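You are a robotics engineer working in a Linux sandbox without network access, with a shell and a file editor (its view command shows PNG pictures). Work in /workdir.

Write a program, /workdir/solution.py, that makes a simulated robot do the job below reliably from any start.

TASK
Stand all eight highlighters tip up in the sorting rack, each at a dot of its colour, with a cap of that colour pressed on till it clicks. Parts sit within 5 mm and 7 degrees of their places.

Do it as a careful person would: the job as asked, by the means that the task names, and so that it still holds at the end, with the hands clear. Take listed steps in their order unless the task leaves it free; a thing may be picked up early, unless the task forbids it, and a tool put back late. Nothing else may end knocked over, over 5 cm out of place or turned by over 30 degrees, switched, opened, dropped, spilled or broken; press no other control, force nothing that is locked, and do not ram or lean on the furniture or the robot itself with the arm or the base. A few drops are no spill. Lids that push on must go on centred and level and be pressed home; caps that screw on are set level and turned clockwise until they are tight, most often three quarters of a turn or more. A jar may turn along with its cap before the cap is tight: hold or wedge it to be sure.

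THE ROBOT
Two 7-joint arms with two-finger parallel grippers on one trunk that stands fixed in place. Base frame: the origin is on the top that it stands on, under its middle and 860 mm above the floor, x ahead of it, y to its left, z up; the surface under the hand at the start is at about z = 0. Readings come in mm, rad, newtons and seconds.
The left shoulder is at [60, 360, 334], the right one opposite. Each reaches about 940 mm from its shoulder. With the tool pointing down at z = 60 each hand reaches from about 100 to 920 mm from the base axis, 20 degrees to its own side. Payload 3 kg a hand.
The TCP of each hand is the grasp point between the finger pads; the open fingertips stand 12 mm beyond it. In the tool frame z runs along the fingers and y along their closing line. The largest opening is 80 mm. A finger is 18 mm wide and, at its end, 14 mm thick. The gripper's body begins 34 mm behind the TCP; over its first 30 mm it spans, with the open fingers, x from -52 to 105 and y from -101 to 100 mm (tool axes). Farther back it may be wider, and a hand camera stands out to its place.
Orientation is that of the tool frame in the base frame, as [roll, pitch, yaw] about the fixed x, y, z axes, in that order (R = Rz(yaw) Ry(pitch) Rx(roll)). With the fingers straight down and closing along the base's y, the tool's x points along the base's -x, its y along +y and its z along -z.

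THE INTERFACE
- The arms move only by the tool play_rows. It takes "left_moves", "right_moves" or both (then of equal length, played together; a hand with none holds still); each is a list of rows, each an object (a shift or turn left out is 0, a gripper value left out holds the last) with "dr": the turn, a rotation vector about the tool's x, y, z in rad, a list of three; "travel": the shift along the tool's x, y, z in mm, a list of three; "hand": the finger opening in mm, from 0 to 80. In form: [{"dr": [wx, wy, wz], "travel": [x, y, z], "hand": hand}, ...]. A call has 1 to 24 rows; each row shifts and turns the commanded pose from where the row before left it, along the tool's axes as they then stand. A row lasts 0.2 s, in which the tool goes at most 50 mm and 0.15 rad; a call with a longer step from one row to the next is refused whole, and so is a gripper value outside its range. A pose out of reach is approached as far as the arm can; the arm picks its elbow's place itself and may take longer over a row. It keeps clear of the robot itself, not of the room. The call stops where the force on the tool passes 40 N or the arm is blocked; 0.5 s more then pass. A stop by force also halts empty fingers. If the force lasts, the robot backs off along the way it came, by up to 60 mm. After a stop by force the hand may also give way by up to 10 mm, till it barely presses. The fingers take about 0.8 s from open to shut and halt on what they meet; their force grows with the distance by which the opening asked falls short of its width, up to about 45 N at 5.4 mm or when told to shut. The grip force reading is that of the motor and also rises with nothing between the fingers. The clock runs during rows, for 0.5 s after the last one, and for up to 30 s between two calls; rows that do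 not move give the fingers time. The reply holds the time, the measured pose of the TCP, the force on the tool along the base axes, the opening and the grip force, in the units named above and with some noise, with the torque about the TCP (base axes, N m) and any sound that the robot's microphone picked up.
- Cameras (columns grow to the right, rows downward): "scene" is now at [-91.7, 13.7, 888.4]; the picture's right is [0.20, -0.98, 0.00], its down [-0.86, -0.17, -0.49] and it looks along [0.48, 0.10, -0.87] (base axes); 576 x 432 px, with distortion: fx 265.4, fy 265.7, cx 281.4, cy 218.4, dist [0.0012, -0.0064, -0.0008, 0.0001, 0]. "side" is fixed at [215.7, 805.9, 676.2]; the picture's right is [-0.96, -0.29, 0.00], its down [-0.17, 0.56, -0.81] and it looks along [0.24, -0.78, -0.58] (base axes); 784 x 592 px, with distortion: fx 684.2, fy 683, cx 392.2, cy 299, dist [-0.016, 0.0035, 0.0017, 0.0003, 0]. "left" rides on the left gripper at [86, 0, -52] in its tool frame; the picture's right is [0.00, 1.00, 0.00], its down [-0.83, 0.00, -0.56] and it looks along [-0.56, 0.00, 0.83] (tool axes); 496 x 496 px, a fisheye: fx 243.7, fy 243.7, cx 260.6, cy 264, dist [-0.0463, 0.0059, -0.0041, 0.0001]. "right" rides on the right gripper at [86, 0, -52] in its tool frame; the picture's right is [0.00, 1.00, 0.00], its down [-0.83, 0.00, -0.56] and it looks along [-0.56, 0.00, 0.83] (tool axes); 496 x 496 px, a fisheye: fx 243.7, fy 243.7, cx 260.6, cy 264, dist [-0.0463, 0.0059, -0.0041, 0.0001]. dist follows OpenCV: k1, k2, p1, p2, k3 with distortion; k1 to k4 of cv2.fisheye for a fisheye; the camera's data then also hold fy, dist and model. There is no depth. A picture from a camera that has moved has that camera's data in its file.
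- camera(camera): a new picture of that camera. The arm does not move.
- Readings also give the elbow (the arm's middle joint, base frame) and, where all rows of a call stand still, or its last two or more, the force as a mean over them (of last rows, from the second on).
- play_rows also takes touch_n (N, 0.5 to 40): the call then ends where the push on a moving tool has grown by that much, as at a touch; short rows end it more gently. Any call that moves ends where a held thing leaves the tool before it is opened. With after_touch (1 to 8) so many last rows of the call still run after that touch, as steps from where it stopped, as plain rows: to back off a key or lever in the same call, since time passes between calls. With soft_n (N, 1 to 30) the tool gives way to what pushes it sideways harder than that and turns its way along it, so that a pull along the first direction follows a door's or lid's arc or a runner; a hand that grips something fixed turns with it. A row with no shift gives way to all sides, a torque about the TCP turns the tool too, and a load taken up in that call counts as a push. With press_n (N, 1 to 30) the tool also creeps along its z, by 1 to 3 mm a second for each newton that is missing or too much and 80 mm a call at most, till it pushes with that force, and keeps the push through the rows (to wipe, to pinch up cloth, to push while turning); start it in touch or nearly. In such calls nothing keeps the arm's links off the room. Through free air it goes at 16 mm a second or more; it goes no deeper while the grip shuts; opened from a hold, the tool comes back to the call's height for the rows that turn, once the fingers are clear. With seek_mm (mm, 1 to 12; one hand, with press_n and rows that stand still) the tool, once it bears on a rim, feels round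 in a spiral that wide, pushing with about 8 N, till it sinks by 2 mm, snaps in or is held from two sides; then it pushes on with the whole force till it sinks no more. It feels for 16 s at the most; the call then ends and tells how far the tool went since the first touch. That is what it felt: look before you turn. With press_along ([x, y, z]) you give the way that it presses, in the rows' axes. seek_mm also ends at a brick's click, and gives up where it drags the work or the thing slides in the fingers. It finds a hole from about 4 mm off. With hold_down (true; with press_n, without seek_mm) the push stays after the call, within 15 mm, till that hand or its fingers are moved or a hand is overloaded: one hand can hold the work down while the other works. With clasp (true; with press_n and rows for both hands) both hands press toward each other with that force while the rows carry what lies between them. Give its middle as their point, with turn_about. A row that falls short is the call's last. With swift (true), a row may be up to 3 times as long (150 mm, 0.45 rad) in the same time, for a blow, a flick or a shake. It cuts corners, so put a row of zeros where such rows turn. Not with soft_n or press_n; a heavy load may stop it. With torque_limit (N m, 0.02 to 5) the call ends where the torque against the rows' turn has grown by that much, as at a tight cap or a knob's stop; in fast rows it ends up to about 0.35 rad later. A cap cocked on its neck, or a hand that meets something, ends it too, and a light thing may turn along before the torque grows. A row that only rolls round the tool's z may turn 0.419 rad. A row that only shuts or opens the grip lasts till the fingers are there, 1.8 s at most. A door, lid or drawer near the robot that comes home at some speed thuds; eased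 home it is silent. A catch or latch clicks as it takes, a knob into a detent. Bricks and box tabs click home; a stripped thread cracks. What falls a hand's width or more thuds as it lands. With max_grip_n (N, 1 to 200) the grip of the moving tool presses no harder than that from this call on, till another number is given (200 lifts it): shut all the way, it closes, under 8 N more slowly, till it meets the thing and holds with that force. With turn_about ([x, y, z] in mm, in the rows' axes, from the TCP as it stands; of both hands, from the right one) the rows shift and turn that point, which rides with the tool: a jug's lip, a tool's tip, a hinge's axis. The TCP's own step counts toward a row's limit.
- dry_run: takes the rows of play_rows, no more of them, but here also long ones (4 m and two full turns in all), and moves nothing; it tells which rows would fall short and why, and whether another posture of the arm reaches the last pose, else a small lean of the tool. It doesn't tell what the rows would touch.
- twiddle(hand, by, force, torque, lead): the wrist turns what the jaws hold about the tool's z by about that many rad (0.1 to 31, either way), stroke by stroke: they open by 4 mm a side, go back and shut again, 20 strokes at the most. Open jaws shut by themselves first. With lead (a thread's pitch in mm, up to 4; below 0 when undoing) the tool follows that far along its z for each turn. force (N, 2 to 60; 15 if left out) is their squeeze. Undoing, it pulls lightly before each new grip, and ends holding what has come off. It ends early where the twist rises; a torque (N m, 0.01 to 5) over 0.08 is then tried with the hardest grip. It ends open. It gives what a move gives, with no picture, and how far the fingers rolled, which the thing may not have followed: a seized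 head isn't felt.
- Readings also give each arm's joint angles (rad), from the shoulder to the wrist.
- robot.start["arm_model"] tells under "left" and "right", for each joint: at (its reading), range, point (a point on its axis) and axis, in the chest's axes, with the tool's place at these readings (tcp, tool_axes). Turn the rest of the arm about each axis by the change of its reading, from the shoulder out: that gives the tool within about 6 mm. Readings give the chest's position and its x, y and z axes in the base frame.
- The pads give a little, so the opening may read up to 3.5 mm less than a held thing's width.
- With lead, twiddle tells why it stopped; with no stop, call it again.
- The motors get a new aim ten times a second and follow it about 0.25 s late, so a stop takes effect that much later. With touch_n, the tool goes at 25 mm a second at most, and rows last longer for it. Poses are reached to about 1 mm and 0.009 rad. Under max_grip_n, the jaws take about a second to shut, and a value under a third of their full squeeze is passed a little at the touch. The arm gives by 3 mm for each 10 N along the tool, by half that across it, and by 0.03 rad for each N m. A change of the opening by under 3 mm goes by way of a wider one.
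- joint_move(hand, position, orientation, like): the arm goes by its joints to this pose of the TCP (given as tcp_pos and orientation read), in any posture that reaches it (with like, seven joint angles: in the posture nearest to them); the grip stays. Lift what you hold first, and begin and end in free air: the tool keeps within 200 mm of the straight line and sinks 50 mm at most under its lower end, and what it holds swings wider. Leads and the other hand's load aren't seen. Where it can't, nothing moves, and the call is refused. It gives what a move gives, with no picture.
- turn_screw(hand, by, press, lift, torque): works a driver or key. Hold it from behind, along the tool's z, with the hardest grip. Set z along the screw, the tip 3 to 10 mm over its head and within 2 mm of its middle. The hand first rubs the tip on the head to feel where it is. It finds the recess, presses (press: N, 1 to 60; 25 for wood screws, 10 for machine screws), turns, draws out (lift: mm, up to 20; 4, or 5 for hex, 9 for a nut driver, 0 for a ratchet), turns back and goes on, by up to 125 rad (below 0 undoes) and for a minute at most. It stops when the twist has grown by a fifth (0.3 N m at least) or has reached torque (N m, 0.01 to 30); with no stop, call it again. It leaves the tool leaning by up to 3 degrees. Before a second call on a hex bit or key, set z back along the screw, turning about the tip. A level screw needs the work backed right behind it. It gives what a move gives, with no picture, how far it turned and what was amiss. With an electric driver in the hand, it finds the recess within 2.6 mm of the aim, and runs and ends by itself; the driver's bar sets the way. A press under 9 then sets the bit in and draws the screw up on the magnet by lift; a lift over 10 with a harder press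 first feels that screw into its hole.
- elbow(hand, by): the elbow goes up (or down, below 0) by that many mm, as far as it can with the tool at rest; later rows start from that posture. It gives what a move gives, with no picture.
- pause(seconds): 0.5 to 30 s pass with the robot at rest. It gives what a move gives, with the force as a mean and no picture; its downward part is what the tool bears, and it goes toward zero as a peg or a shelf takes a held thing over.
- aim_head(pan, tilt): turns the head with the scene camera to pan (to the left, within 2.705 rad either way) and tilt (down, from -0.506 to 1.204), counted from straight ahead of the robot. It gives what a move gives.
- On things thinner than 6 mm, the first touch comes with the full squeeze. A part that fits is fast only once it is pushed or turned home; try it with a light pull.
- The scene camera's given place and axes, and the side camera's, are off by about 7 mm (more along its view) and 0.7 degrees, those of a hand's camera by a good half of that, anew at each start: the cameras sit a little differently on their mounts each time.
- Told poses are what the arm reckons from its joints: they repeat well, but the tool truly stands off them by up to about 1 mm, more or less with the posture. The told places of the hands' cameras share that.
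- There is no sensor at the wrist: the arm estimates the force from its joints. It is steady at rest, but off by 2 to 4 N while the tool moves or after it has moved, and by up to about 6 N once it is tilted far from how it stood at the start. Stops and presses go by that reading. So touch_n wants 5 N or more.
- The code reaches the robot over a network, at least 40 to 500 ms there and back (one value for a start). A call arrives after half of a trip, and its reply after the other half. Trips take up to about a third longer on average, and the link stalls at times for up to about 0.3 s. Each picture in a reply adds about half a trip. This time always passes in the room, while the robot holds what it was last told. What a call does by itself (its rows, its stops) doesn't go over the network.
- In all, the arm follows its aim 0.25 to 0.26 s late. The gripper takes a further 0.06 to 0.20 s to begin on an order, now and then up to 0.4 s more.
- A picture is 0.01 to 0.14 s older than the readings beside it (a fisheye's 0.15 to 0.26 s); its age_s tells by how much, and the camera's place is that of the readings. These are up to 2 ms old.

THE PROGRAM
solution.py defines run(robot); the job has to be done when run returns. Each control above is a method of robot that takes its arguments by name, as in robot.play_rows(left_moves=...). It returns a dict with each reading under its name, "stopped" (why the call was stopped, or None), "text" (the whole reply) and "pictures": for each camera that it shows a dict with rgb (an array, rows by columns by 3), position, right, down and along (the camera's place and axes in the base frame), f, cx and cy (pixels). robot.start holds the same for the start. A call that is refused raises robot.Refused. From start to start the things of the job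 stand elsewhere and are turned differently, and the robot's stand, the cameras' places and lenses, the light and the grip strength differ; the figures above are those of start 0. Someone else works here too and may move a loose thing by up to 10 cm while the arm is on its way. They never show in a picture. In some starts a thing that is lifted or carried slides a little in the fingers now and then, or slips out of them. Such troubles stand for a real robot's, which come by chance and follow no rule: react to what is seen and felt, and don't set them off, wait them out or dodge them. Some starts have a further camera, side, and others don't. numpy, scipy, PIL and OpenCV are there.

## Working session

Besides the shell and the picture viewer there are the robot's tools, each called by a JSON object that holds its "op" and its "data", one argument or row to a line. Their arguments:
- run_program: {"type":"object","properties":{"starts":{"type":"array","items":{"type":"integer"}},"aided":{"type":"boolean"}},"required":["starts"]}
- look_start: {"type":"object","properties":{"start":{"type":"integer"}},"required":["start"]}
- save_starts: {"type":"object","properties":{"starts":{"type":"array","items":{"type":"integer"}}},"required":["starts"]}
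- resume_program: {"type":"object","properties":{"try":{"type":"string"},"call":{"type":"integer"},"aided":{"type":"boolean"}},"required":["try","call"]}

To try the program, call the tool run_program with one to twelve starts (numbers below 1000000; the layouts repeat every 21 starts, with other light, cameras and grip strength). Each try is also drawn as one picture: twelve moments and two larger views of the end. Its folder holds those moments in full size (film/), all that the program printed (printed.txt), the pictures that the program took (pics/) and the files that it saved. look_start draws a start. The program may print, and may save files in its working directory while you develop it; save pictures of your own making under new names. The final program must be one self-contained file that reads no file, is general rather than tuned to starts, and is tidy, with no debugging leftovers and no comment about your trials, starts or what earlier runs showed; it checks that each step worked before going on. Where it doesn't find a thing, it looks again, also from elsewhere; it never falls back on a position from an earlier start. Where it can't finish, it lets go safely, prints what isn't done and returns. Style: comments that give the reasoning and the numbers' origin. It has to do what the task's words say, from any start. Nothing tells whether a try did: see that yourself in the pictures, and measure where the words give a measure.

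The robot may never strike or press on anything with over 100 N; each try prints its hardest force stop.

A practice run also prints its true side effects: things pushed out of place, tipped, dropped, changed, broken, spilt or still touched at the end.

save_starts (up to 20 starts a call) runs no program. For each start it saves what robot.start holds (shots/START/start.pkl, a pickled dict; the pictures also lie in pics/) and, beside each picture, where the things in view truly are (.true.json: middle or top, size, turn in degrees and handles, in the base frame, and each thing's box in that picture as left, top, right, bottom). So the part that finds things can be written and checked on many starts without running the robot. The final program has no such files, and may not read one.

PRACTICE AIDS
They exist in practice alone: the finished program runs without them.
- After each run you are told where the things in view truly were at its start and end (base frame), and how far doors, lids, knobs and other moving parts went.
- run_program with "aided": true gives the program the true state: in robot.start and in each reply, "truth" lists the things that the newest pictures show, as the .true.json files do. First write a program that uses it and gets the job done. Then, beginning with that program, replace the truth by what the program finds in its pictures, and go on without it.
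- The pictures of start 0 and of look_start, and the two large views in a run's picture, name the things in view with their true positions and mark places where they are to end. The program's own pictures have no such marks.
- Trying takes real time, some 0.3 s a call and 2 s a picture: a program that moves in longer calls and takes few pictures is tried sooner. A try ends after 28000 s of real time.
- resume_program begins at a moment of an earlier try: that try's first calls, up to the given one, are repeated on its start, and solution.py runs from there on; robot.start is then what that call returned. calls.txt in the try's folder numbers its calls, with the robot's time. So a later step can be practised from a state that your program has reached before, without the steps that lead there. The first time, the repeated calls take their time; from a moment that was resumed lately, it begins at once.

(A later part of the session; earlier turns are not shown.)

```bash
cd /workdir && cat src/c_parts.py src/d_rack.py
```

```text
class Shape:
    """A kind of part as a body of revolution about x, from its foot (a pen's tail, a cap's mouth) up."""

    def __init__(self, name, profile, unsure=()):
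        self.name, self.profile, self.unsure = name, profile, unsure
        self.length, self.radius = np.max(profile, axis=0)
        around = np.linspace(0, 2 * np.pi, 36, endpoint=False)
        self.skin = np.array([(s, r * np.cos(a), r * np.sin(a)) for s, r in profile for a in around])

    def sure(self, heights):
        return np.all([(heights < low) | (heights > high) for low, high in self.unsure], axis=0)


# Profiles (height, radius) read off close pictures. Unsure are the stretches where the colour's edge is
# not the convex outline: the step at the pen's shoulder and its chisel nib.
PEN = Shape("pen", [(0, 4.8), (0.7, 5.4), (2, 5.7), (30, 6.3), (60, 6.65), (96.5, 6.85), (104, 5.8), (110, 5.2),
                    (116, 4.2), (120, 3.3), (123.5, 2.4), (129, 1.2)], unsure=[(96.6, 105), (123, 130)])
CAP = Shape("cap", [(0, 7.6), (0.5, 7.8), (15, 7.85), (28, 7.75), (36, 7.5), (43, 7.1), (46, 6.7), (47.4, 6.0),
                    (48, 4.8)])
CAPPED = Shape("capped pen", PEN.profile[:5] + [(CAP_SEAT - HOLE_FLOOR + s, r) for s, r in CAP.profile])
NIB = HOLE_FLOOR + PEN.length  # the level of a standing pen's tip
RING = 44.0  # the height of the black ring on a cap
COARSEST = 1.7  # mm per pixel; in coarser pictures the two ends of a part look alike


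@dataclass(frozen=True, eq=False)
class Part:
    shape: Shape
    colour: str
    pose: Pose
    grain: float = 0.0  # mm per pixel of the picture that it was measured in

    def at(self, height):
        return self.pose.p + np.multiply.outer(height, self.axis)

    @property
    def axis(self):
        return self.pose.R[:, 0]

    @property
    def middle(self):
        return self.at(self.shape.length / 2)

    @property
    def kind(self):
        return self.shape, self.colour

    def distance(self, points):
        """From the part's axis."""
        return segment_distance(points, self.at(0), self.at(self.shape.length))

    def same(self, other):
        """Whether both have to be the one part, because two could not lie within each other like that."""
        return self.kind == other.kind and self.distance(other.middle) < 11

    def carried(self, by):
        return replace(self, pose=by @ self.pose)

    def __str__(self):
        return f"{self.colour} {self.shape.name}"


class Fit(NamedTuple):
    part: Part
    share: float  # of its visible outline, the share that lies on an edge
    length: float  # that outline's, in pixels

    @property
    def worth(self):
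        """The length that lies on edges, beyond the share that would by chance."""
        return (self.share - 0.3) * self.length


def lying(shape, colour, middle, direction):
    """A part on the table. The pen's barrel thickens toward its shoulder, which lifts that end."""
    slope, foot_level = (0.011, 5.9) if shape is PEN else (0.0, shape.radius)
    axis = unit(unit(direction * [1, 1, 0]) + slope * UP)
    foot = (middle - axis * shape.length / 2) * [1, 1, 0] + foot_level * UP
    return Part(shape, colour, Pose(foot, frame(UP - axis * axis[2], axis)))


def outline(view, part):
    """Points of the part's outline in its own frame, their pixels, outward normals and spacing."""
    skin = part.shape.skin
    rays = view.camera.into(part.pose.out(skin))
    rays = rays @ frame(rays.mean(0), np.array([1.0, 0.0, 0.0]))
    hull = cv2.convexHull((1000 * rays[:, :2] / rays[:, 2:]).astype(np.float32), returnPoints=False)[:, 0]
    loop = skin[np.r_[hull, hull[0]]]
    way = np.r_[0, np.cumsum(np.linalg.norm(np.diff(view.pixels(part.pose.out(loop)), axis=0), axis=1))]
    points = np.stack([np.interp(np.linspace(0, way[-1], 140, endpoint=False), way, c) for c in loop.T], 1)
    pixels = view.pixels(part.pose.out(points))
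    normals = unit(np.roll(pixels, -1, 0) - np.roll(pixels, 1, 0) + 1e-9) @ [[0, -1], [1, 0]]
    return points, pixels, normals, way[-1] / len(points)


def edge_offsets(view, colour, pixels, normals, reach, strict=True):
    """How far along each normal the nearest place is where the colour ends; nan where there is none."""
    steps = np.arange(-reach - 2.5, reach + 2.6, 0.5)
    tint = view.tint_of(colour, pixels[:, None] + steps[:, None] * normals[:, None], strict)
    means = (tint[:, :-3] + tint[:, 1:-2] + tint[:, 2:-1] + tint[:, 3:]) / 4
    inner, outer = means[:, :-5], means[:, 5:]
    fall = inner - outer
    before, here, after = fall[:, :-2], fall[:, 1:-1], fall[:, 2:]
    # The grain of the tint is about 1.5 grey levels.
    edge = (here >= before) & (here > after) & (here > 4.5) & (outer < 0.6 * inner)[:, 1:-1]
    offsets = np.where(edge, steps[5:-5] + 0.25 * (after - before) / (2 * here - before - after + 1e-6), np.inf)
    nearest = offsets[np.arange(len(offsets)), np.abs(offsets).argmin(1)]
    return np.where(np.isfinite(nearest), nearest, np.nan)


def fit(view, part, spread, pivot, hidden=None, strict=True):
    """Move a part till its outline lies on the edges of its colour.

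    spread says how far it may be from the guess: along its own x, y, z and about y and z at the height
    pivot.
    """
    spread, pivot = np.array(spread, float), np.array([pivot, 0.0, 0.0])

    def moved(change):
        R = spin(np.r_[0, change[3:]])
        return replace(part, pose=part.pose @ Pose(pivot + change[:3] - R @ pivot, R))

    change = np.zeros(5)
    for reach in (12, 8, 5, 3, 3, 3):
        now = moved(change * spread)
        points, pixels, normals, step = outline(view, now)
        seen = view.shows(now.pose.out(points)) & now.shape.sure(points[:, 0])
        if hidden is not None:
            seen &= ~hidden(now.pose.out(points))
        offsets = edge_offsets(view, part.colour, pixels, normals, reach, strict)
        use = seen & np.isfinite(offsets)
        if use.sum() < 20:
            return Fit(part, 0.0, 0.0)
        slopes = np.stack([((view.pixels(moved((change + nudge) * spread).pose.out(points)) - pixels) * normals).sum(1)
                           for nudge in 0.01 * np.eye(5)], 1)[use] / 0.01
        # Neighbouring edges err alike, so each counts as if it were off by a pixel; outliers count less.
        weighted = slopes.T / (1 + (offsets[use] / (reach / 3)) ** 2)
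        change += np.linalg.solve(weighted @ slopes + np.eye(5), weighted @ offsets[use] - change)
    # A cap's ring and clip make edges too, but beyond them the colour goes on.
    goes_on = view.sample(view.masks[part.colour], (pixels + 6 * normals)[None])[0] > 0.5
    on_edge = np.abs(offsets[use & ~goes_on]) < 1.0
    return Fit(moved(change * spread), on_edge.sum() / seen.sum(), step * seen.sum())


def in_fingers(view, held):
    """The best fit of a held part, given in the tool's frame. It may have slid or swung between the pads."""
    pivot = float(np.clip(-held.pose.p @ held.axis, 0, held.shape.length))
    # The camera looks nearly along a cap, and so tells less of a slide along it than the grip does.
    spread = (4 if held.shape is PEN else 1.5, 2, 2, 0.08, 0.012)
    rated = []
    for slid, swung in product((0, -7, 7, -15, 15, -28, 28), (0, -0.2, 0.2, -0.45, 0.45, -0.75, 0.75)):
        if -5 < pivot - slid < held.shape.length + 5:
            R = spin([0, swung, 0])
            guess = view.tool @ held.pose @ Pose([pivot, 0, 0] - R @ [pivot - slid, 0, 0], R)
            # Seen along its length a part mirrors the table, which turns green to yellow and purple to red.
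            found = fit(view, replace(held, pose=guess), spread, pivot - slid, strict=False)
            unlikely = 4 * np.sqrt(abs(slid)) + 20 * np.sqrt(abs(swung))
            rated.append((found.worth - unlikely, found))
    return max(rated, key=lambda pair: pair[0])[1]


def ring_darkness(view, cap):
    """By what share the colour dips where the cap's ring should be, on the side toward the camera."""
    eye = cap.pose.into(view.camera.p)
    around = np.arctan2(eye[2], eye[1]) + np.linspace(-0.7, 0.7, 7)
    heights = np.array([RING - 10, RING - 7, RING - 1, RING, RING + 1])
    points = np.stack(np.broadcast_arrays(heights[:, None], 7.1 * np.cos(around), 7.1 * np.sin(around)), -1)
    tint = view.tint_of(cap.colour, view.pixels(cap.pose.out(points))).mean(1)
    return 1 - tint[2:].min() / (tint[:2].mean() + 1e-6)


def patches(view, colour, hidden, known):
    """The patches of a colour as points on the table, but for what is hidden or belongs to a known part."""
    for blob in view.blobs(colour, 25):
        points = view.on_level(blob, 7.0)
        keep = ~hidden(points)
        for part in known:
            if part.colour == colour:
                keep &= part.distance(points) > part.shape.radius + 1.5 * view.mm_per_pixel(part.middle) ** 2
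        if keep.sum() >= 25:
            yield points[keep]


def fit_lying(view, guess, hidden):
    """The fit of a part on the table, tried both ways round. A pen's outline tells its ends, a cap's ring does."""
    tries = []
    for sign in (1, -1):
        part = lying(*guess.kind, guess.middle, sign * guess.axis)
        part, share, length = fit(view, part, (10, 5, 0.01, 1e-4, 0.2), part.shape.length / 2, hidden)
        rating = share + (ring_darkness(view, part) if part.shape is CAP else 0)
        tries.append((rating, Fit(replace(part, grain=view.mm_per_pixel(part.middle)), share, length)))
    return max(tries, key=lambda pair: pair[0])[1]


def beside(hidden, known, colour):
    """Extends a test for hidden points to those by known parts of the colour, where another shows no edge."""
    def covered(points):
        return np.any([hidden(points)] + [part.distance(points) < part.shape.radius + 2
                                          for part in known if part.colour == colour], axis=0)
    return covered


def lying_parts(view, hidden, known=()):
    """The pens and caps that the view shows whole, lying on the table, other than the known ones."""
    found = []
    for colour in COLOURS:
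        for points in patches(view, colour, hidden, known):
            direction = np.linalg.eigh(np.cov(points.T))[1][:, 2]
            along = (points - points.mean(0)) @ direction
            middle = points.mean(0) + direction * (along.min() + along.max()) / 2
            shape = PEN if np.ptp(along) > (PEN.length + CAP.length) / 2 else CAP
            if view.mm_per_pixel(middle) < COARSEST and 0.7 < np.ptp(along) / shape.length < 1.5:
                part, share, _ = fit_lying(view, lying(shape, colour, middle, direction), beside(hidden, known, colour))
                if share > 0.7 and in_full_view(view, part, hidden) and not any(part.same(old) for old in known):
                    found.append(part)
    return found


def in_full_view(view, part, hidden):
    points = part.at(np.linspace(-3, part.shape.length + 3, 12))
    return view.mm_per_pixel(part.middle) < COARSEST and view.shows(points).all() and not hidden(points).any()


def dots_in(view):
    """The colour, place and pixel of each patch that has the size and roundness of a dot on the rack's top."""
    found = []
    rim = (DOT_RADIUS + 1.5) * np.array([heading(a) for a in np.arange(0, 6.2, np.pi / 4)])
    for colour in COLOURS:
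        for blob in view.blobs(colour, 15):
            points = view.on_level(blob, RACK_TOP)
            place = points.mean(0)
            narrow, wide = half_widths(points)
            sized = abs(narrow + wide - 2 * DOT_RADIUS) < 2 + view.mm_per_pixel(place)
            if sized and wide < 1.25 * narrow and view.shows(place + rim).all():
                found.append((colour, place, blob.mean(0)))
    return found


def holes_in(view):
    """The colours and places, in their order, of the longest row of holes whose two dots the view shows."""
    pairs = [(a[0], (a[1] + b[1]) / 2, unit(np.cross(UP, a[1] - b[1]))) for a, b in combinations(dots_in(view), 2)
             if a[0] == b[0] and abs(np.linalg.norm(a[1] - b[1]) - 2 * DOT_OFFSET) < 3.5]
    rows = [sorted((pair for pair in pairs if np.linalg.norm(np.cross(pair[1] - middle, along)) < PITCH / 2),
                   key=lambda pair: pair[1] @ along) for _, middle, along in pairs]
    row = max(rows, key=len, default=[])
    return tuple(pair[0] for pair in row), np.array([pair[1] for pair in row])


@dataclass(frozen=True, eq=False)
class Rack:
    """The frame lies in the middle of the top, with x toward hole 0, the one that is filled first."""
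    pose: Pose
    colours: tuple

    @staticmethod
    def find(view):
        """The rack, if the view shows the pair of dots of each of its holes."""
        colours, holes = holes_in(view)
        if len(holes) != HOLES or np.any(np.abs(np.linalg.norm(np.diff(holes, axis=0), axis=1) - PITCH) > 4):
            return None
        return Rack(Pose(holes.mean(0), frame(UP, holes[0] - holes[-1])), colours)

    @property
    def along(self):
        return self.pose.R[:, 0]

    def hole(self, index, aside=0.0):
        return self.pose.out([((HOLES - 1) / 2 - index) * PITCH, aside, 0])

    def moved(self, x, y, turned=0.0):
        return replace(self, pose=Pose(self.pose.p + [x, y, 0], spin(turned * UP) @ self.pose.R))

    def reversed(self):
        return replace(self.moved(0, 0, np.pi), colours=self.colours[::-1])

    def dots(self):
        return np.array([self.hole(i, side * DOT_OFFSET) for i in range(HOLES) for side in (1, -1)])

    def balls(self):
        """The block as two layers of points, close enough that no finger fits between them."""
        grid = np.meshgrid(*(np.linspace(-half, half, int(half / 6)) for half in RACK_HALF), [0, 8 - RACK_TOP])
        points = self.pose.out(np.stack(grid, -1).reshape(-1, 3))
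        return np.c_[points, np.full(len(points), 0.5)]

    def match(self, view):
        """Which of the rack's dots the view shows near their places, and at which pixels."""
        dots, numbers, pixels = self.dots(), [], []
        for colour, place, pixel in dots_in(view):
            number = np.linalg.norm(dots - place, axis=1).argmin()
            if self.colours[number // 2] == colour and np.linalg.norm(dots[number] - place) < 14:
                numbers.append(number)
                pixels.append(pixel)
        return np.array(numbers, int), np.array(pixels).reshape(-1, 2)

    def followed(self, view):
        """The rack where the view has it: the same one, unless more of its dots fit at another place."""
        seen = dots_in(view)
        if len(seen) < 5:
            return self
        dots, places = self.dots(), np.array([place for _, place, _ in seen])
        alike = np.array([[colour == self.colours[i // 2] for i in range(len(dots))] for colour, _, _ in seen])
        best, most = self, max(len(self.match(view)[0]) + 1, 4)
        # Two seen dots and two of the rack's that are as far apart fix a place; the farthest are the surest.
        for (a, i), (b, j) in sorted(combinations(np.argwhere(alike), 2), key=lambda two: -abs(two[0][1] - two[1][1])):
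            there, here = places[b] - places[a], dots[j] - dots[i]
            if i != j and abs(np.linalg.norm(there) - np.linalg.norm(here)) < 4:
                rack = self.moved(0, 0, angle_about(UP, here, there))
                rack = rack.moved(*(places[a] - rack.dots()[i])[:2])
                count = np.sum(alike & (np.linalg.norm(places[:, None] - rack.dots(), axis=-1) < 5))
                if count > most:
                    best, most = rack, count
        return best

    def content(self, view, hole):
        """How many parts the view shows in a hole (0, the pen, or the pen and its cap), and how they stand."""
        foot = Pose(self.hole(hole) * [1, 1, 0] + HOLE_FLOOR * UP, frame(-self.along, UP))
        # A clip's edge may pass for the neck of a bare pen, so the colour beyond the nib has a say too.
        beyond = foot.out(list(product((PEN.length + 4, PEN.length + 8, CAPPED.length - 2), (-3, 3), (-3, 3))))
        say = 60 * (view.share_of(self.colours[hole], beyond) - 0.4)
        rated = [(-np.inf, 0, None)]
        for count, shape, bonus in ((1, PEN, 0), (2, CAPPED, say)):
            guess = Part(shape, self.colours[hole], foot)
            found = fit(view, guess, (1, 1, 1, 0.02, 0.02), 0, lambda points: points[..., 2] < RACK_TOP + 4)
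            # Things behind an empty hole give up to 0.4 of an outline; a clip may hide as much of one.
            if found.share > 0.5 and np.linalg.norm(found.part.middle - guess.middle) < 6:
                rated.append((found.worth + bonus, count, found.part))
        return max(rated, key=lambda option: option[0])[1:]


def calibrated(rack, mount, views):
    """The rack's place and the camera's true seat on the hand that best explain the dots in all views."""
    matches = [rack.match(view) for view in views]

    def errors(x):
        dots, seat = rack.moved(*x[:3]).dots(), mount @ Pose(x[3:6], spin(x[6:]))
        off = [view.pixels((view.camera @ (view.tool @ seat).inverse()).out(dots[numbers])) - pixels
               for view, (numbers, pixels) in zip(views, matches)]
        # The camera sits within about 4 mm and 0.008 rad of its told place; a dot is found to 0.3 pixels.
        return np.r_[np.concatenate(off).ravel() / 0.3, x[3:6] / 4, x[6:] / 0.008]

    best = least_squares(errors, np.zeros(9), loss="soft_l1", x_scale="jac")
    return rack.moved(*best.x[:3]), mount @ Pose(best.x[3:6], spin(best.x[6:]))
```

```bash
cd /workdir && cat src/e_arm.py src/f_plan.py
```

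```text
# -------------------------------------------------------------------------------------------------- arms

class Trouble(Exception):
    """A step did not work out; the message says what was seen or felt."""


class Refusal(Trouble):
    """The robot refused a call and did not move."""


class DeadEnd(Trouble):
    """Trying again would change nothing."""


def turn(axis, angles):
    """Rotation matrices about one unit axis, for an array of angles."""
    K = np.cross(np.eye(3), axis)
    angles = np.asarray(angles, float)[..., None, None]
    return np.eye(3) + np.sin(angles) * K + (1 - np.cos(angles)) * (K @ K)


def two_turns(first, second, a, b, sign):
    """The angles with turn(first) turn(second) a = b, for axes at right angles; nan where there are none."""
    p, q = b @ first, a @ second
    rest = sign * np.sqrt((a * a).sum(-1) - p * p - q * q)
    between = p[..., None] * first + q[..., None] * second + rest[..., None] * np.cross(first, second)
    return angle_about(first, between, b), angle_about(second, a, between)


class Kinematics:
    """An arm's joints, and its links as rows of balls (x, y, z, radius). All methods take many postures."""

    def __init__(self, start, name):
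        model = start["arm_model"][name]
        chest = Pose(np.array(start["chest position"], float), np.array(start["chest axes"], float).T)
        self.told = np.array(model["at"])
        self.low, self.high = np.array(model["range"]).T
        self.axes, self.points = unit(np.array(model["axis"]) @ chest.R.T), chest.out(model["point"])
        self.told_tool = chest @ Pose(np.array(model["tcp"]), np.array(model["tool_axes"]).T)

        # The links' sizes are read off the pictures. The forearm reaches the wrist from one side.
        _, shoulder, upper, elbow, wrist, _, flange = self.points
        fingers, forearm = self.told_tool.R[:, 2], self.axes[4] * np.sign(self.axes[4] @ (wrist - elbow))
        balls = [(0, shoulder + side * out * self.axes[1] - down * UP, 62)
                 for side in (1, -1) for out, down in ((70, 0), (30, 90))]
        balls += [(2, shoulder + share * (upper - shoulder), 62) for share in (0.25, 0.45, 0.65, 0.85)]
        balls += [(2, elbow + side * 55 * self.axes[3], 60) for side in (1, -1)]
        balls += [(4, wrist - back * forearm + aside * self.axes[5], radius) for back, aside, radius in
                  ((330, 0, 60), (270, 0, 60), (210, 15, 62), (150, 65, 42), (80, 80, 42), (0, 80, 52), (0, 0, 52))]
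        balls += [(5, flange - back * fingers, 50) for back in (135, 85, 35)]
        balls += [(5, (wrist + flange - 130 * fingers) / 2, 52)]
        self.carrier, self.centres, self.radii = (np.array(column) for column in zip(*balls))
        self.foot = np.array([[*shoulder[:2], z, radius] for z, radius in
                              ((0, 85), (40, 76), (80, 70), (120, 65), (160, 62), (200, 62))])

    def forward(self, q):
        """The tool's places and axes, and the links' balls."""
        R, t = np.tile(np.eye(3), (len(q), 1, 1)), np.zeros((len(q), 3))
        balls = np.zeros((len(q), len(self.radii), 4))
        balls[..., 3] = self.radii
        for i, (axis, point) in enumerate(zip(self.axes, self.points)):
            step = turn(axis, q[:, i] - self.told[i])
            t, R = t + apply(R, point - step @ point), R @ step
            balls[:, self.carrier == i, :3] = self.centres[self.carrier == i] @ R.swapaxes(1, 2) + t[:, None]
        return R @ self.told_tool.p + t, R @ self.told_tool.R, balls

    @np.errstate(invalid="ignore")
    def postures(self, pose):
        """Joint angles that put the tool at the pose, for a fan of angles of the last joint.

        With that angle chosen the wrist's place is known. Its distance from the shoulder gives the
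        elbow's angle, the shoulder's direction as seen from the wrist gives joints 5 and 6, and the
        three joints of the shoulder make up the rest of the turn.
        """
        axes, (shoulder, elbow, wrist) = self.axes, self.points[[1, 3, 4]]
        d7 = np.linspace(self.low[6], self.high[6], 120) - self.told[6]
        whole, back = pose.R @ self.told_tool.R.T, turn(axes[6], -d7)
        wrists = (self.points[6] + back @ (wrist - self.points[6]) - self.told_tool.p) @ whole.T + pose.p
        whole = whole @ back
        fore, upper = wrist - elbow, shoulder - elbow
        cosine = (fore @ fore + upper @ upper - ((wrists - shoulder) ** 2).sum(1)) / 2
        d4 = angle_about(axes[3], fore, upper) - np.arccos(cosine / np.linalg.norm(fore) / np.linalg.norm(upper))
        bend = turn(axes[3], d4)
        before = elbow + apply(bend.swapaxes(1, 2), upper) - wrist
        after = apply(whole.swapaxes(1, 2), shoulder - wrists)
        found = []
        for wrist_sign in (1, -1):
            d5, d6 = two_turns(axes[4], axes[5], after, before, wrist_sign)
            rest = whole @ (bend @ turn(axes[4], d5) @ turn(axes[5], d6)).swapaxes(1, 2)
            for shoulder_sign in (1, -1):
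                d1, d2 = two_turns(axes[0], axes[1], np.tile(axes[2], (len(d7), 1)), rest @ axes[2], shoulder_sign)
                last = (turn(axes[0], d1) @ turn(axes[1], d2)).swapaxes(1, 2) @ rest
                found.append(np.stack([d1, d2, angle_about(axes[2], axes[1], last @ axes[1]), d4, d5, d6, d7], 1))
        middle = (self.low + self.high) / 2
        q = (np.concatenate(found) + self.told - middle + np.pi) % (2 * np.pi) - np.pi + middle
        return q[((q > self.low) & (q < self.high)).all(1)]


class Link:
    """The line to the robot. It keeps the latest readings, and whether a click has been heard."""

    def __init__(self, robot):
        self.robot, self.now, self.clicked = robot, robot.start, False

    def call(self, control, **arguments):
        """Returns why the call was stopped, if it was."""
        try:
            self.now = getattr(self.robot, control)(**arguments)
        except self.robot.Refused as refused:
            raise Refusal(f"{control} was refused: {refused}") from refused
        self.clicked |= any(sound in (self.now.get("heard") or "") for sound in ("snap", "click"))
        return self.now["stopped"]


class Arm(Kinematics):
    """An arm's readings and its plain moves."""

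    def __init__(self, link, name):
        super().__init__(link.now, name)
        self.link, self.name = link, name
        self.mount = Pose(CAMERA_PLACE, frame(CAMERA_AXES[:, 2], CAMERA_AXES[:, 0]))
        self.rest = None  # the posture in which it waits while the other arm works
        self.barred = []  # poses that it has failed to reach, and that are not to be planned again

    @property
    def tool(self):
        R = Rotation.from_euler("xyz", self.link.now[f"{self.name}_orientation"]).as_matrix()
        return Pose(np.array(self.link.now[f"{self.name}_tcp_pos"], float), R)

    @property
    def joints(self):
        return np.array(self.link.now[f"{self.name}_joint angles"], float)

    @property
    def gap(self):
        return self.link.now[f"{self.name}_finger_gap"]

    def tool_at(self, q):
        p, R, _ = self.forward(q[None])
        return Pose(p[0], R[0])

    def look(self):
        # A fisheye's picture is up to 0.26 s old, so the arm has to have stood still for that long.
        self.link.call("pause", seconds=0.5)
        picture = self.link.robot.camera(camera=self.name)["pictures"][self.name]
        return View(picture, self.tool, self.mount, self.gap)

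    def play(self, rows, **options):
        return self.link.call("play_rows", **{f"{self.name}_moves": rows}, **options)

    def set_gap(self, gap):
        if abs(gap - self.gap) > 1:
            self.play([{"hand": float(gap)}, {}])

    def press_down(self, force, **options):
        self.play([{}] * 6, press_n=force, press_along=(-UP @ self.tool.R).tolist(), **options)

    def slide(self, *legs, **options):
        """Go straight from pose to pose; each leg is a pose and the mm per row. Returns why it stopped, if it did."""
        rows, at = [], self.tool
        for goal, step in legs:
            turned = Rotation.from_matrix(at.R.T @ goal.R).as_rotvec()
            count = int(max(np.linalg.norm(goal.p - at.p) / step, np.linalg.norm(turned) / 0.1)) + 1
            rows += [{"dr": (turned / count).tolist(),
                      "travel": ((goal.p - at.p) @ at.R @ spin(turned * i / count) / count).tolist()}
                     for i in range(count)]
            at = goal
        for first in range(0, len(rows), 24):
            stopped = self.play(rows[first:first + 24], **options)
            if stopped:
                return stopped
        return None

    def glide(self, *goals):
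        """Go straight through free air. Rows count from the commanded pose, which a press leaves some mm
        off the true one; a second, short move makes up for that."""
        stopped = self.slide(*((goal, 25) for goal in goals))
        if not stopped and self.tool.distance(goals[-1]) > 4:
            stopped = self.slide((goals[-1], 25))
        self.expect(stopped, goals[-1])

    def swing(self, q):
        """Go to a posture by the joints."""
        goal = self.tool_at(q)
        self.expect(self.link.call("joint_move", hand=self.name, position=goal.p.tolist(), like=q.tolist(),
                                   orientation=Rotation.from_matrix(goal.R).as_euler("xyz").tolist()), goal)

    def expect(self, stopped, goal):
        if stopped or self.tool.distance(goal) > 6:
            if not stopped or "force" in stopped:
                self.barred.append(goal)
            raise Trouble(stopped or f"the {self.name} hand fell short of its aim")


# ---------------------------------------------------------------------------------------------- planning

TALLEST = 280.0  # a spray bottle, the tallest kind of thing on the bench
# The elbow is straight at 0.47 rad, and beyond 2.8 the robot finds the forearm too close to the upper arm.
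# With the sixth joint under 0 the hand is folded back onto the forearm.
LEAST_ANGLES = np.array([-np.inf, -np.inf, -np.inf, 0.65, -np.inf, 0.1, -np.inf])
MOST_ANGLES = np.array([np.inf, np.inf, np.inf, 2.8, np.inf, np.inf, np.inf])


def hand_boxes(gap, held=None):
    """The hand, and what it holds, as boxes in the tool's frame: from its description and by touch."""
    boxes = [((-20, -102, -46), (20, 102, -34)), ((-33, -102, -103), (33, 102, -45)),
             ((-52, -25, -103), (0, 25, -45)), ((0, -25, -103), (105, 25, -38))]
    for side in (1, -1):
        boxes += [((-9, side * gap / 2, -10), (9, side * (gap / 2 + 14.5), 12.6)),
                  ((-11, side * gap / 2, -34), (11, side * (gap / 2 + 28), -10))]
    if held is not None:
        skin = held.pose.out(held.shape.skin)
        boxes.append((skin.min(0), skin.max(0)))
    return np.sort(np.array(boxes, float), axis=1)


def lowest(p, R, boxes):
    """For each of the tool's poses, the level of the lowest corner of the boxes."""
    up = R[:, None, 2]
    return p[:, 2] + np.minimum(up * boxes[:, 0], up * boxes[:, 1]).sum(-1).min(-1)


def box_room(p, R, boxes, balls):
    """For each of the tool's poses, the least distance between the boxes and the balls."""
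    centres = ((balls[..., :3] - p[:, None]) @ R)[:, :, None]
    outside = np.maximum(np.maximum(boxes[:, 0] - centres, centres - boxes[:, 1]), 0)
    return (np.linalg.norm(outside, axis=-1).min(-1) - balls[..., 3]).min(-1, initial=np.inf)


def ball_room(moving, balls):
    """For each posture, the least distance between its balls and the others."""
    apart = np.linalg.norm(moving[:, :, None, :3] - balls[..., None, :, :3], axis=-1)
    return (apart - moving[:, :, None, 3] - balls[..., None, :, 3]).min((1, 2))


def balls_between(a, b, radius, spacing):
    centres = np.linspace(a, b, int(np.linalg.norm(np.subtract(b, a)) / spacing) + 2)
    return np.c_[centres, np.full(len(centres), radius)]


def stacked(poses):
    return np.array([pose.p for pose in poses]), np.array([pose.R for pose in poses])


class Planner:
    """Finds postures and ways for one arm.

    Its links have to mind the tall things, its hand the low ones too; both are balls. The work area is
    made of discs (x, y, radius), and outside of it the arm stays above bottles and the like.
    """

    def __init__(self, arm, tall, low, area):
        self.arm, self.tall, self.things, self.area = arm, tall, np.vstack([tall, low]), area

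    def area_room(self, p, R, balls):
        hand = np.c_[p - 50 * R[..., 2], np.full(len(p), 110)]
        balls = np.concatenate([balls[:, 10:], hand[:, None]], axis=1)
        inside = (self.area[:, 2] - np.linalg.norm(balls[..., None, :2] - self.area[:, :2], axis=-1)).max(-1)
        return (np.maximum(inside, balls[..., 2] - TALLEST) - balls[..., 3]).min(1)

    def link_room(self, p, R, balls, boxes):
        shoulder, wrist = balls[:, :6], balls[:, -8:]
        return np.min([ball_room(balls, self.tall), ball_room(wrist, self.arm.foot), ball_room(wrist, shoulder),
                       box_room(p, R, boxes, shoulder), self.area_room(p, R, balls),
                       (balls[..., 2] - balls[..., 3]).min(1) - RACK_TOP,
                       balls[..., 0].min(1) + 160], axis=0)  # nothing is known of the room behind the robot

    def rated_postures(self, pose, boxes):
        """The usable postures for a pose, each with a cost: for little slack in a joint, little room, a low
        elbow and a twisted shoulder."""
        q = self.arm.postures(pose)
        slack = np.minimum(q - self.arm.low, self.arm.high - q).min(1)
        usable = (slack > 0.12) & ((q > LEAST_ANGLES) & (q < MOST_ANGLES)).all(1)
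        q, slack = q[usable], slack[usable]
        p, R, balls = self.arm.forward(q)
        room = self.link_room(p, R, balls, boxes)
        cost = (3 * np.maximum(0.6 - slack, 0) + np.maximum(50 - room, 0) / 40
                + (660 - balls[:, 8:10, 2].mean(1)) / 250 + 0.1 * np.abs(q[:, [0, 2]]).sum(1))
        return q[room > 10], cost[room > 10]

    def posture(self, poses, boxes):
        """The best posture for the first pose from which the arm can go straight on through the others, and
        its cost, which is infinite if there is none."""
        if any(pose.distance(barred) < 40 for pose in poses for barred in self.arm.barred):
            return None, np.inf
        p, R = stacked(poses)
        between = np.linspace(p[:-1], p[1:], 4).reshape(-1, 3) if len(p) > 1 else p
        if box_room(between, np.tile(R[0], (len(between), 1, 1)), boxes, self.things).min() <= 0:
            return None, np.inf
        first, cost = self.rated_postures(poses[0], boxes)
        last = first
        for pose in poses[1:]:
            q, further = self.rated_postures(pose, boxes)
            if len(q) == 0 or len(first) == 0:
                return None, np.inf
            change = np.linalg.norm(last[:, None] - q, axis=-1)
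            last = q[change.argmin(1)]
            cost = np.where(change.min(1) < 0.9, np.maximum(cost, further[change.argmin(1)]), np.inf)
        if len(first) == 0:
            return None, np.inf
        cost = cost + 0.08 * np.linalg.norm(first - self.arm.joints, axis=1)
        return first[cost.argmin()], cost.min()

    def free(self, a, b, boxes):
        """Whether the joints can turn evenly from one posture to another."""
        p, R, balls = self.arm.forward(np.linspace(a, b, int(np.abs(b - a).max() / 0.05) + 2))
        # joint_move takes this way only if the tool keeps within 200 mm of the line and sinks 50 mm at most.
        if segment_distance(p, p[0], p[-1] + 1e-6).max() > 180 or p[:, 2].min() < min(p[0, 2], p[-1, 2]) - 40:
            return False
        room = np.min([self.link_room(p, R, balls, boxes), box_room(p, R, boxes, self.things),
                       lowest(p, R, boxes) - 25], axis=0)
        # The way has to keep 25 mm clear, except that it may begin and end closer to things.
        way = np.r_[0, np.cumsum(np.linalg.norm(np.diff(p, axis=0), axis=1))]
        wanted = np.minimum(room[0] + 0.1 * way, room[-1] + 0.1 * (way[-1] - way))
        return bool(np.all(room >= np.minimum(wanted - 3, 25)))

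    def routes(self, goal, boxes):
        """Free ways to a posture, as the postures to go through: straight, over a raised point, or by chance."""
        here = self.arm.joints
        if self.free(here, goal, boxes):
            yield [goal]
        for via in self.detours(here, goal):
            p, R, balls = self.arm.forward(via[None])
            room = min(self.link_room(p, R, balls, boxes), box_room(p, R, boxes, self.things), lowest(p, R, boxes) - 25)
            if room > 25 and self.free(here, via, boxes) and self.free(via, goal, boxes):
                yield [via, goal]

    def detours(self, a, b):
        for rise, share in product((50, 110, 190), (0.5, 0.25, 0.75)):
            between = a + share * (b - a)
            q, cost = self.rated_postures(self.arm.tool_at(between).shifted(rise * UP), hand_boxes(80))
            if len(q):
                yield q[np.argmin(np.linalg.norm(q - between, axis=1) + 0.3 * cost)]
        chance = np.random.default_rng(0)
        for spread in np.linspace(0.15, 0.9, 500):
            via = a + chance.uniform(0.1, 0.9) * (b - a) + chance.normal(0, spread, 7)
            yield via.clip(self.arm.low + 0.2, self.arm.high - 0.2).clip(LEAST_ANGLES, MOST_ANGLES)


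def leaning(ahead, lean):
    """The axes of a hand that points down, with its camera ahead and its body leaning that way."""
    return frame(-np.cos(lean) * UP - np.sin(lean) * ahead, ahead)


@dataclass(frozen=True, eq=False)
class Grip:
    """A way to take a lying part from above."""
    part: Part
    height: float  # where, over the part's foot
    lean: float  # toward the camera's side; at the rack this lifts the hand's body over the rack's top
    gap: float
    backward: bool = False  # the camera is at the part's foot: no use at the rack, but good for moving the part
    skew: float = 0.0  # the hand is turned by this against the part, which the closing pads then turn along

    @property
    def tool(self):
        ahead = spin(self.skew * UP) @ unit(self.part.axis * [1, 1, 0]) * (-1 if self.backward else 1)
        R, point = leaning(ahead, self.lean), self.part.at(self.height)
        level = 0.8 + 12.6 * np.cos(self.lean) + 9 * abs(np.sin(self.lean))  # the fingertips just clear the table
        return Pose(point - R[:, 2] * (level - point[2]) / np.cos(self.lean), R)

    @property
    def hover(self):
        """From here the camera sees the whole part over the fingers."""
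        return self.tool.shifted(100 * UP)

    def held(self, tool):
        """The part in the tool's frame, once the pads have shut at this pose and pushed it into their middle."""
        point = tool.into(self.part.at(self.height)) * [1, 0, 1]
        axis = unit(spin(self.skew * UP) @ self.part.axis @ tool.R * [1, 0, 1])
        up = np.cross(axis, [0, -np.sign(axis[0]), 0])
        return replace(self.part, pose=Pose(point - self.height * axis, frame(up, axis)))


def grips_on(part, for_rack):
    """The grips worth trying, each with what it is worse by than the plainest."""
    if for_rack:
        # The pads are 18 mm wide: on a pen they end just under its shoulder, as high as they can.
        heights = (85,) if part.shape is PEN else (26, 18)
        leans, ways, skews = (0.17, 0.08, 0.3), (False,), (0.0,)
    else:
        # Leaning takes the hand's body away from an arm's foot; beyond 0.42 rad the camera nears the table.
        heights = (64, 85, 42, 103, 20) if part.shape is PEN else (24, 12, 36, 5, 42)
        leans, ways, skews = (0.0, 0.3, -0.3, 0.42), (False, True), (0.0, 0.5, -0.5, 0.9, -0.9)
    # The fingers pass with 5 mm or, where it is tight, 2.5 mm to spare; a cap's clip stands out by 4 mm.
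    width = 2 * part.shape.radius + (0 if part.shape is PEN else 8)
    grips = []
    for height, lean, spare, backward, skew in product(heights, leans, (5.0, 2.5), ways, skews):
        gap = (width + 18 * abs(np.sin(skew))) / np.cos(skew) + 2 * spare
        worse = 0.15 * (heights.index(height) + leans.index(lean) + (spare < 5)) + 1.3 * abs(skew)
        grips.append((Grip(part, height, lean, gap, backward, skew), worse))
    return grips


@dataclass(frozen=True, eq=False)
class Approach:
    """A way to bring a held part upright to a hole: the hand points along ahead and first waits to one side."""
    held: Part
    hole: np.ndarray
    ahead: np.ndarray
    side: int
    seat: float  # the level to which the foot is brought

    def tool(self, level, aside=0.0):
        """The tool's pose that has the part's foot over the hole at this level."""
        foot = self.hole * [1, 1, 0] + level * UP + aside
        return Pose(foot, frame(-self.ahead, UP)) @ self.held.pose.inverse()

    @property
    def entry(self):
        """The level at which the part's foot clears the rack or the nib, even if it has slid a little."""
        return 14 + (RACK_TOP if self.held.shape is PEN else NIB)

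    @property
    def wait(self):
        """From here the camera sees the hole past the held part and over the fingers, and the part against
        the bare table."""
        return self.tool(self.entry + 8, 90 * self.side * np.cross(UP, self.ahead) - 125 * self.ahead)
```

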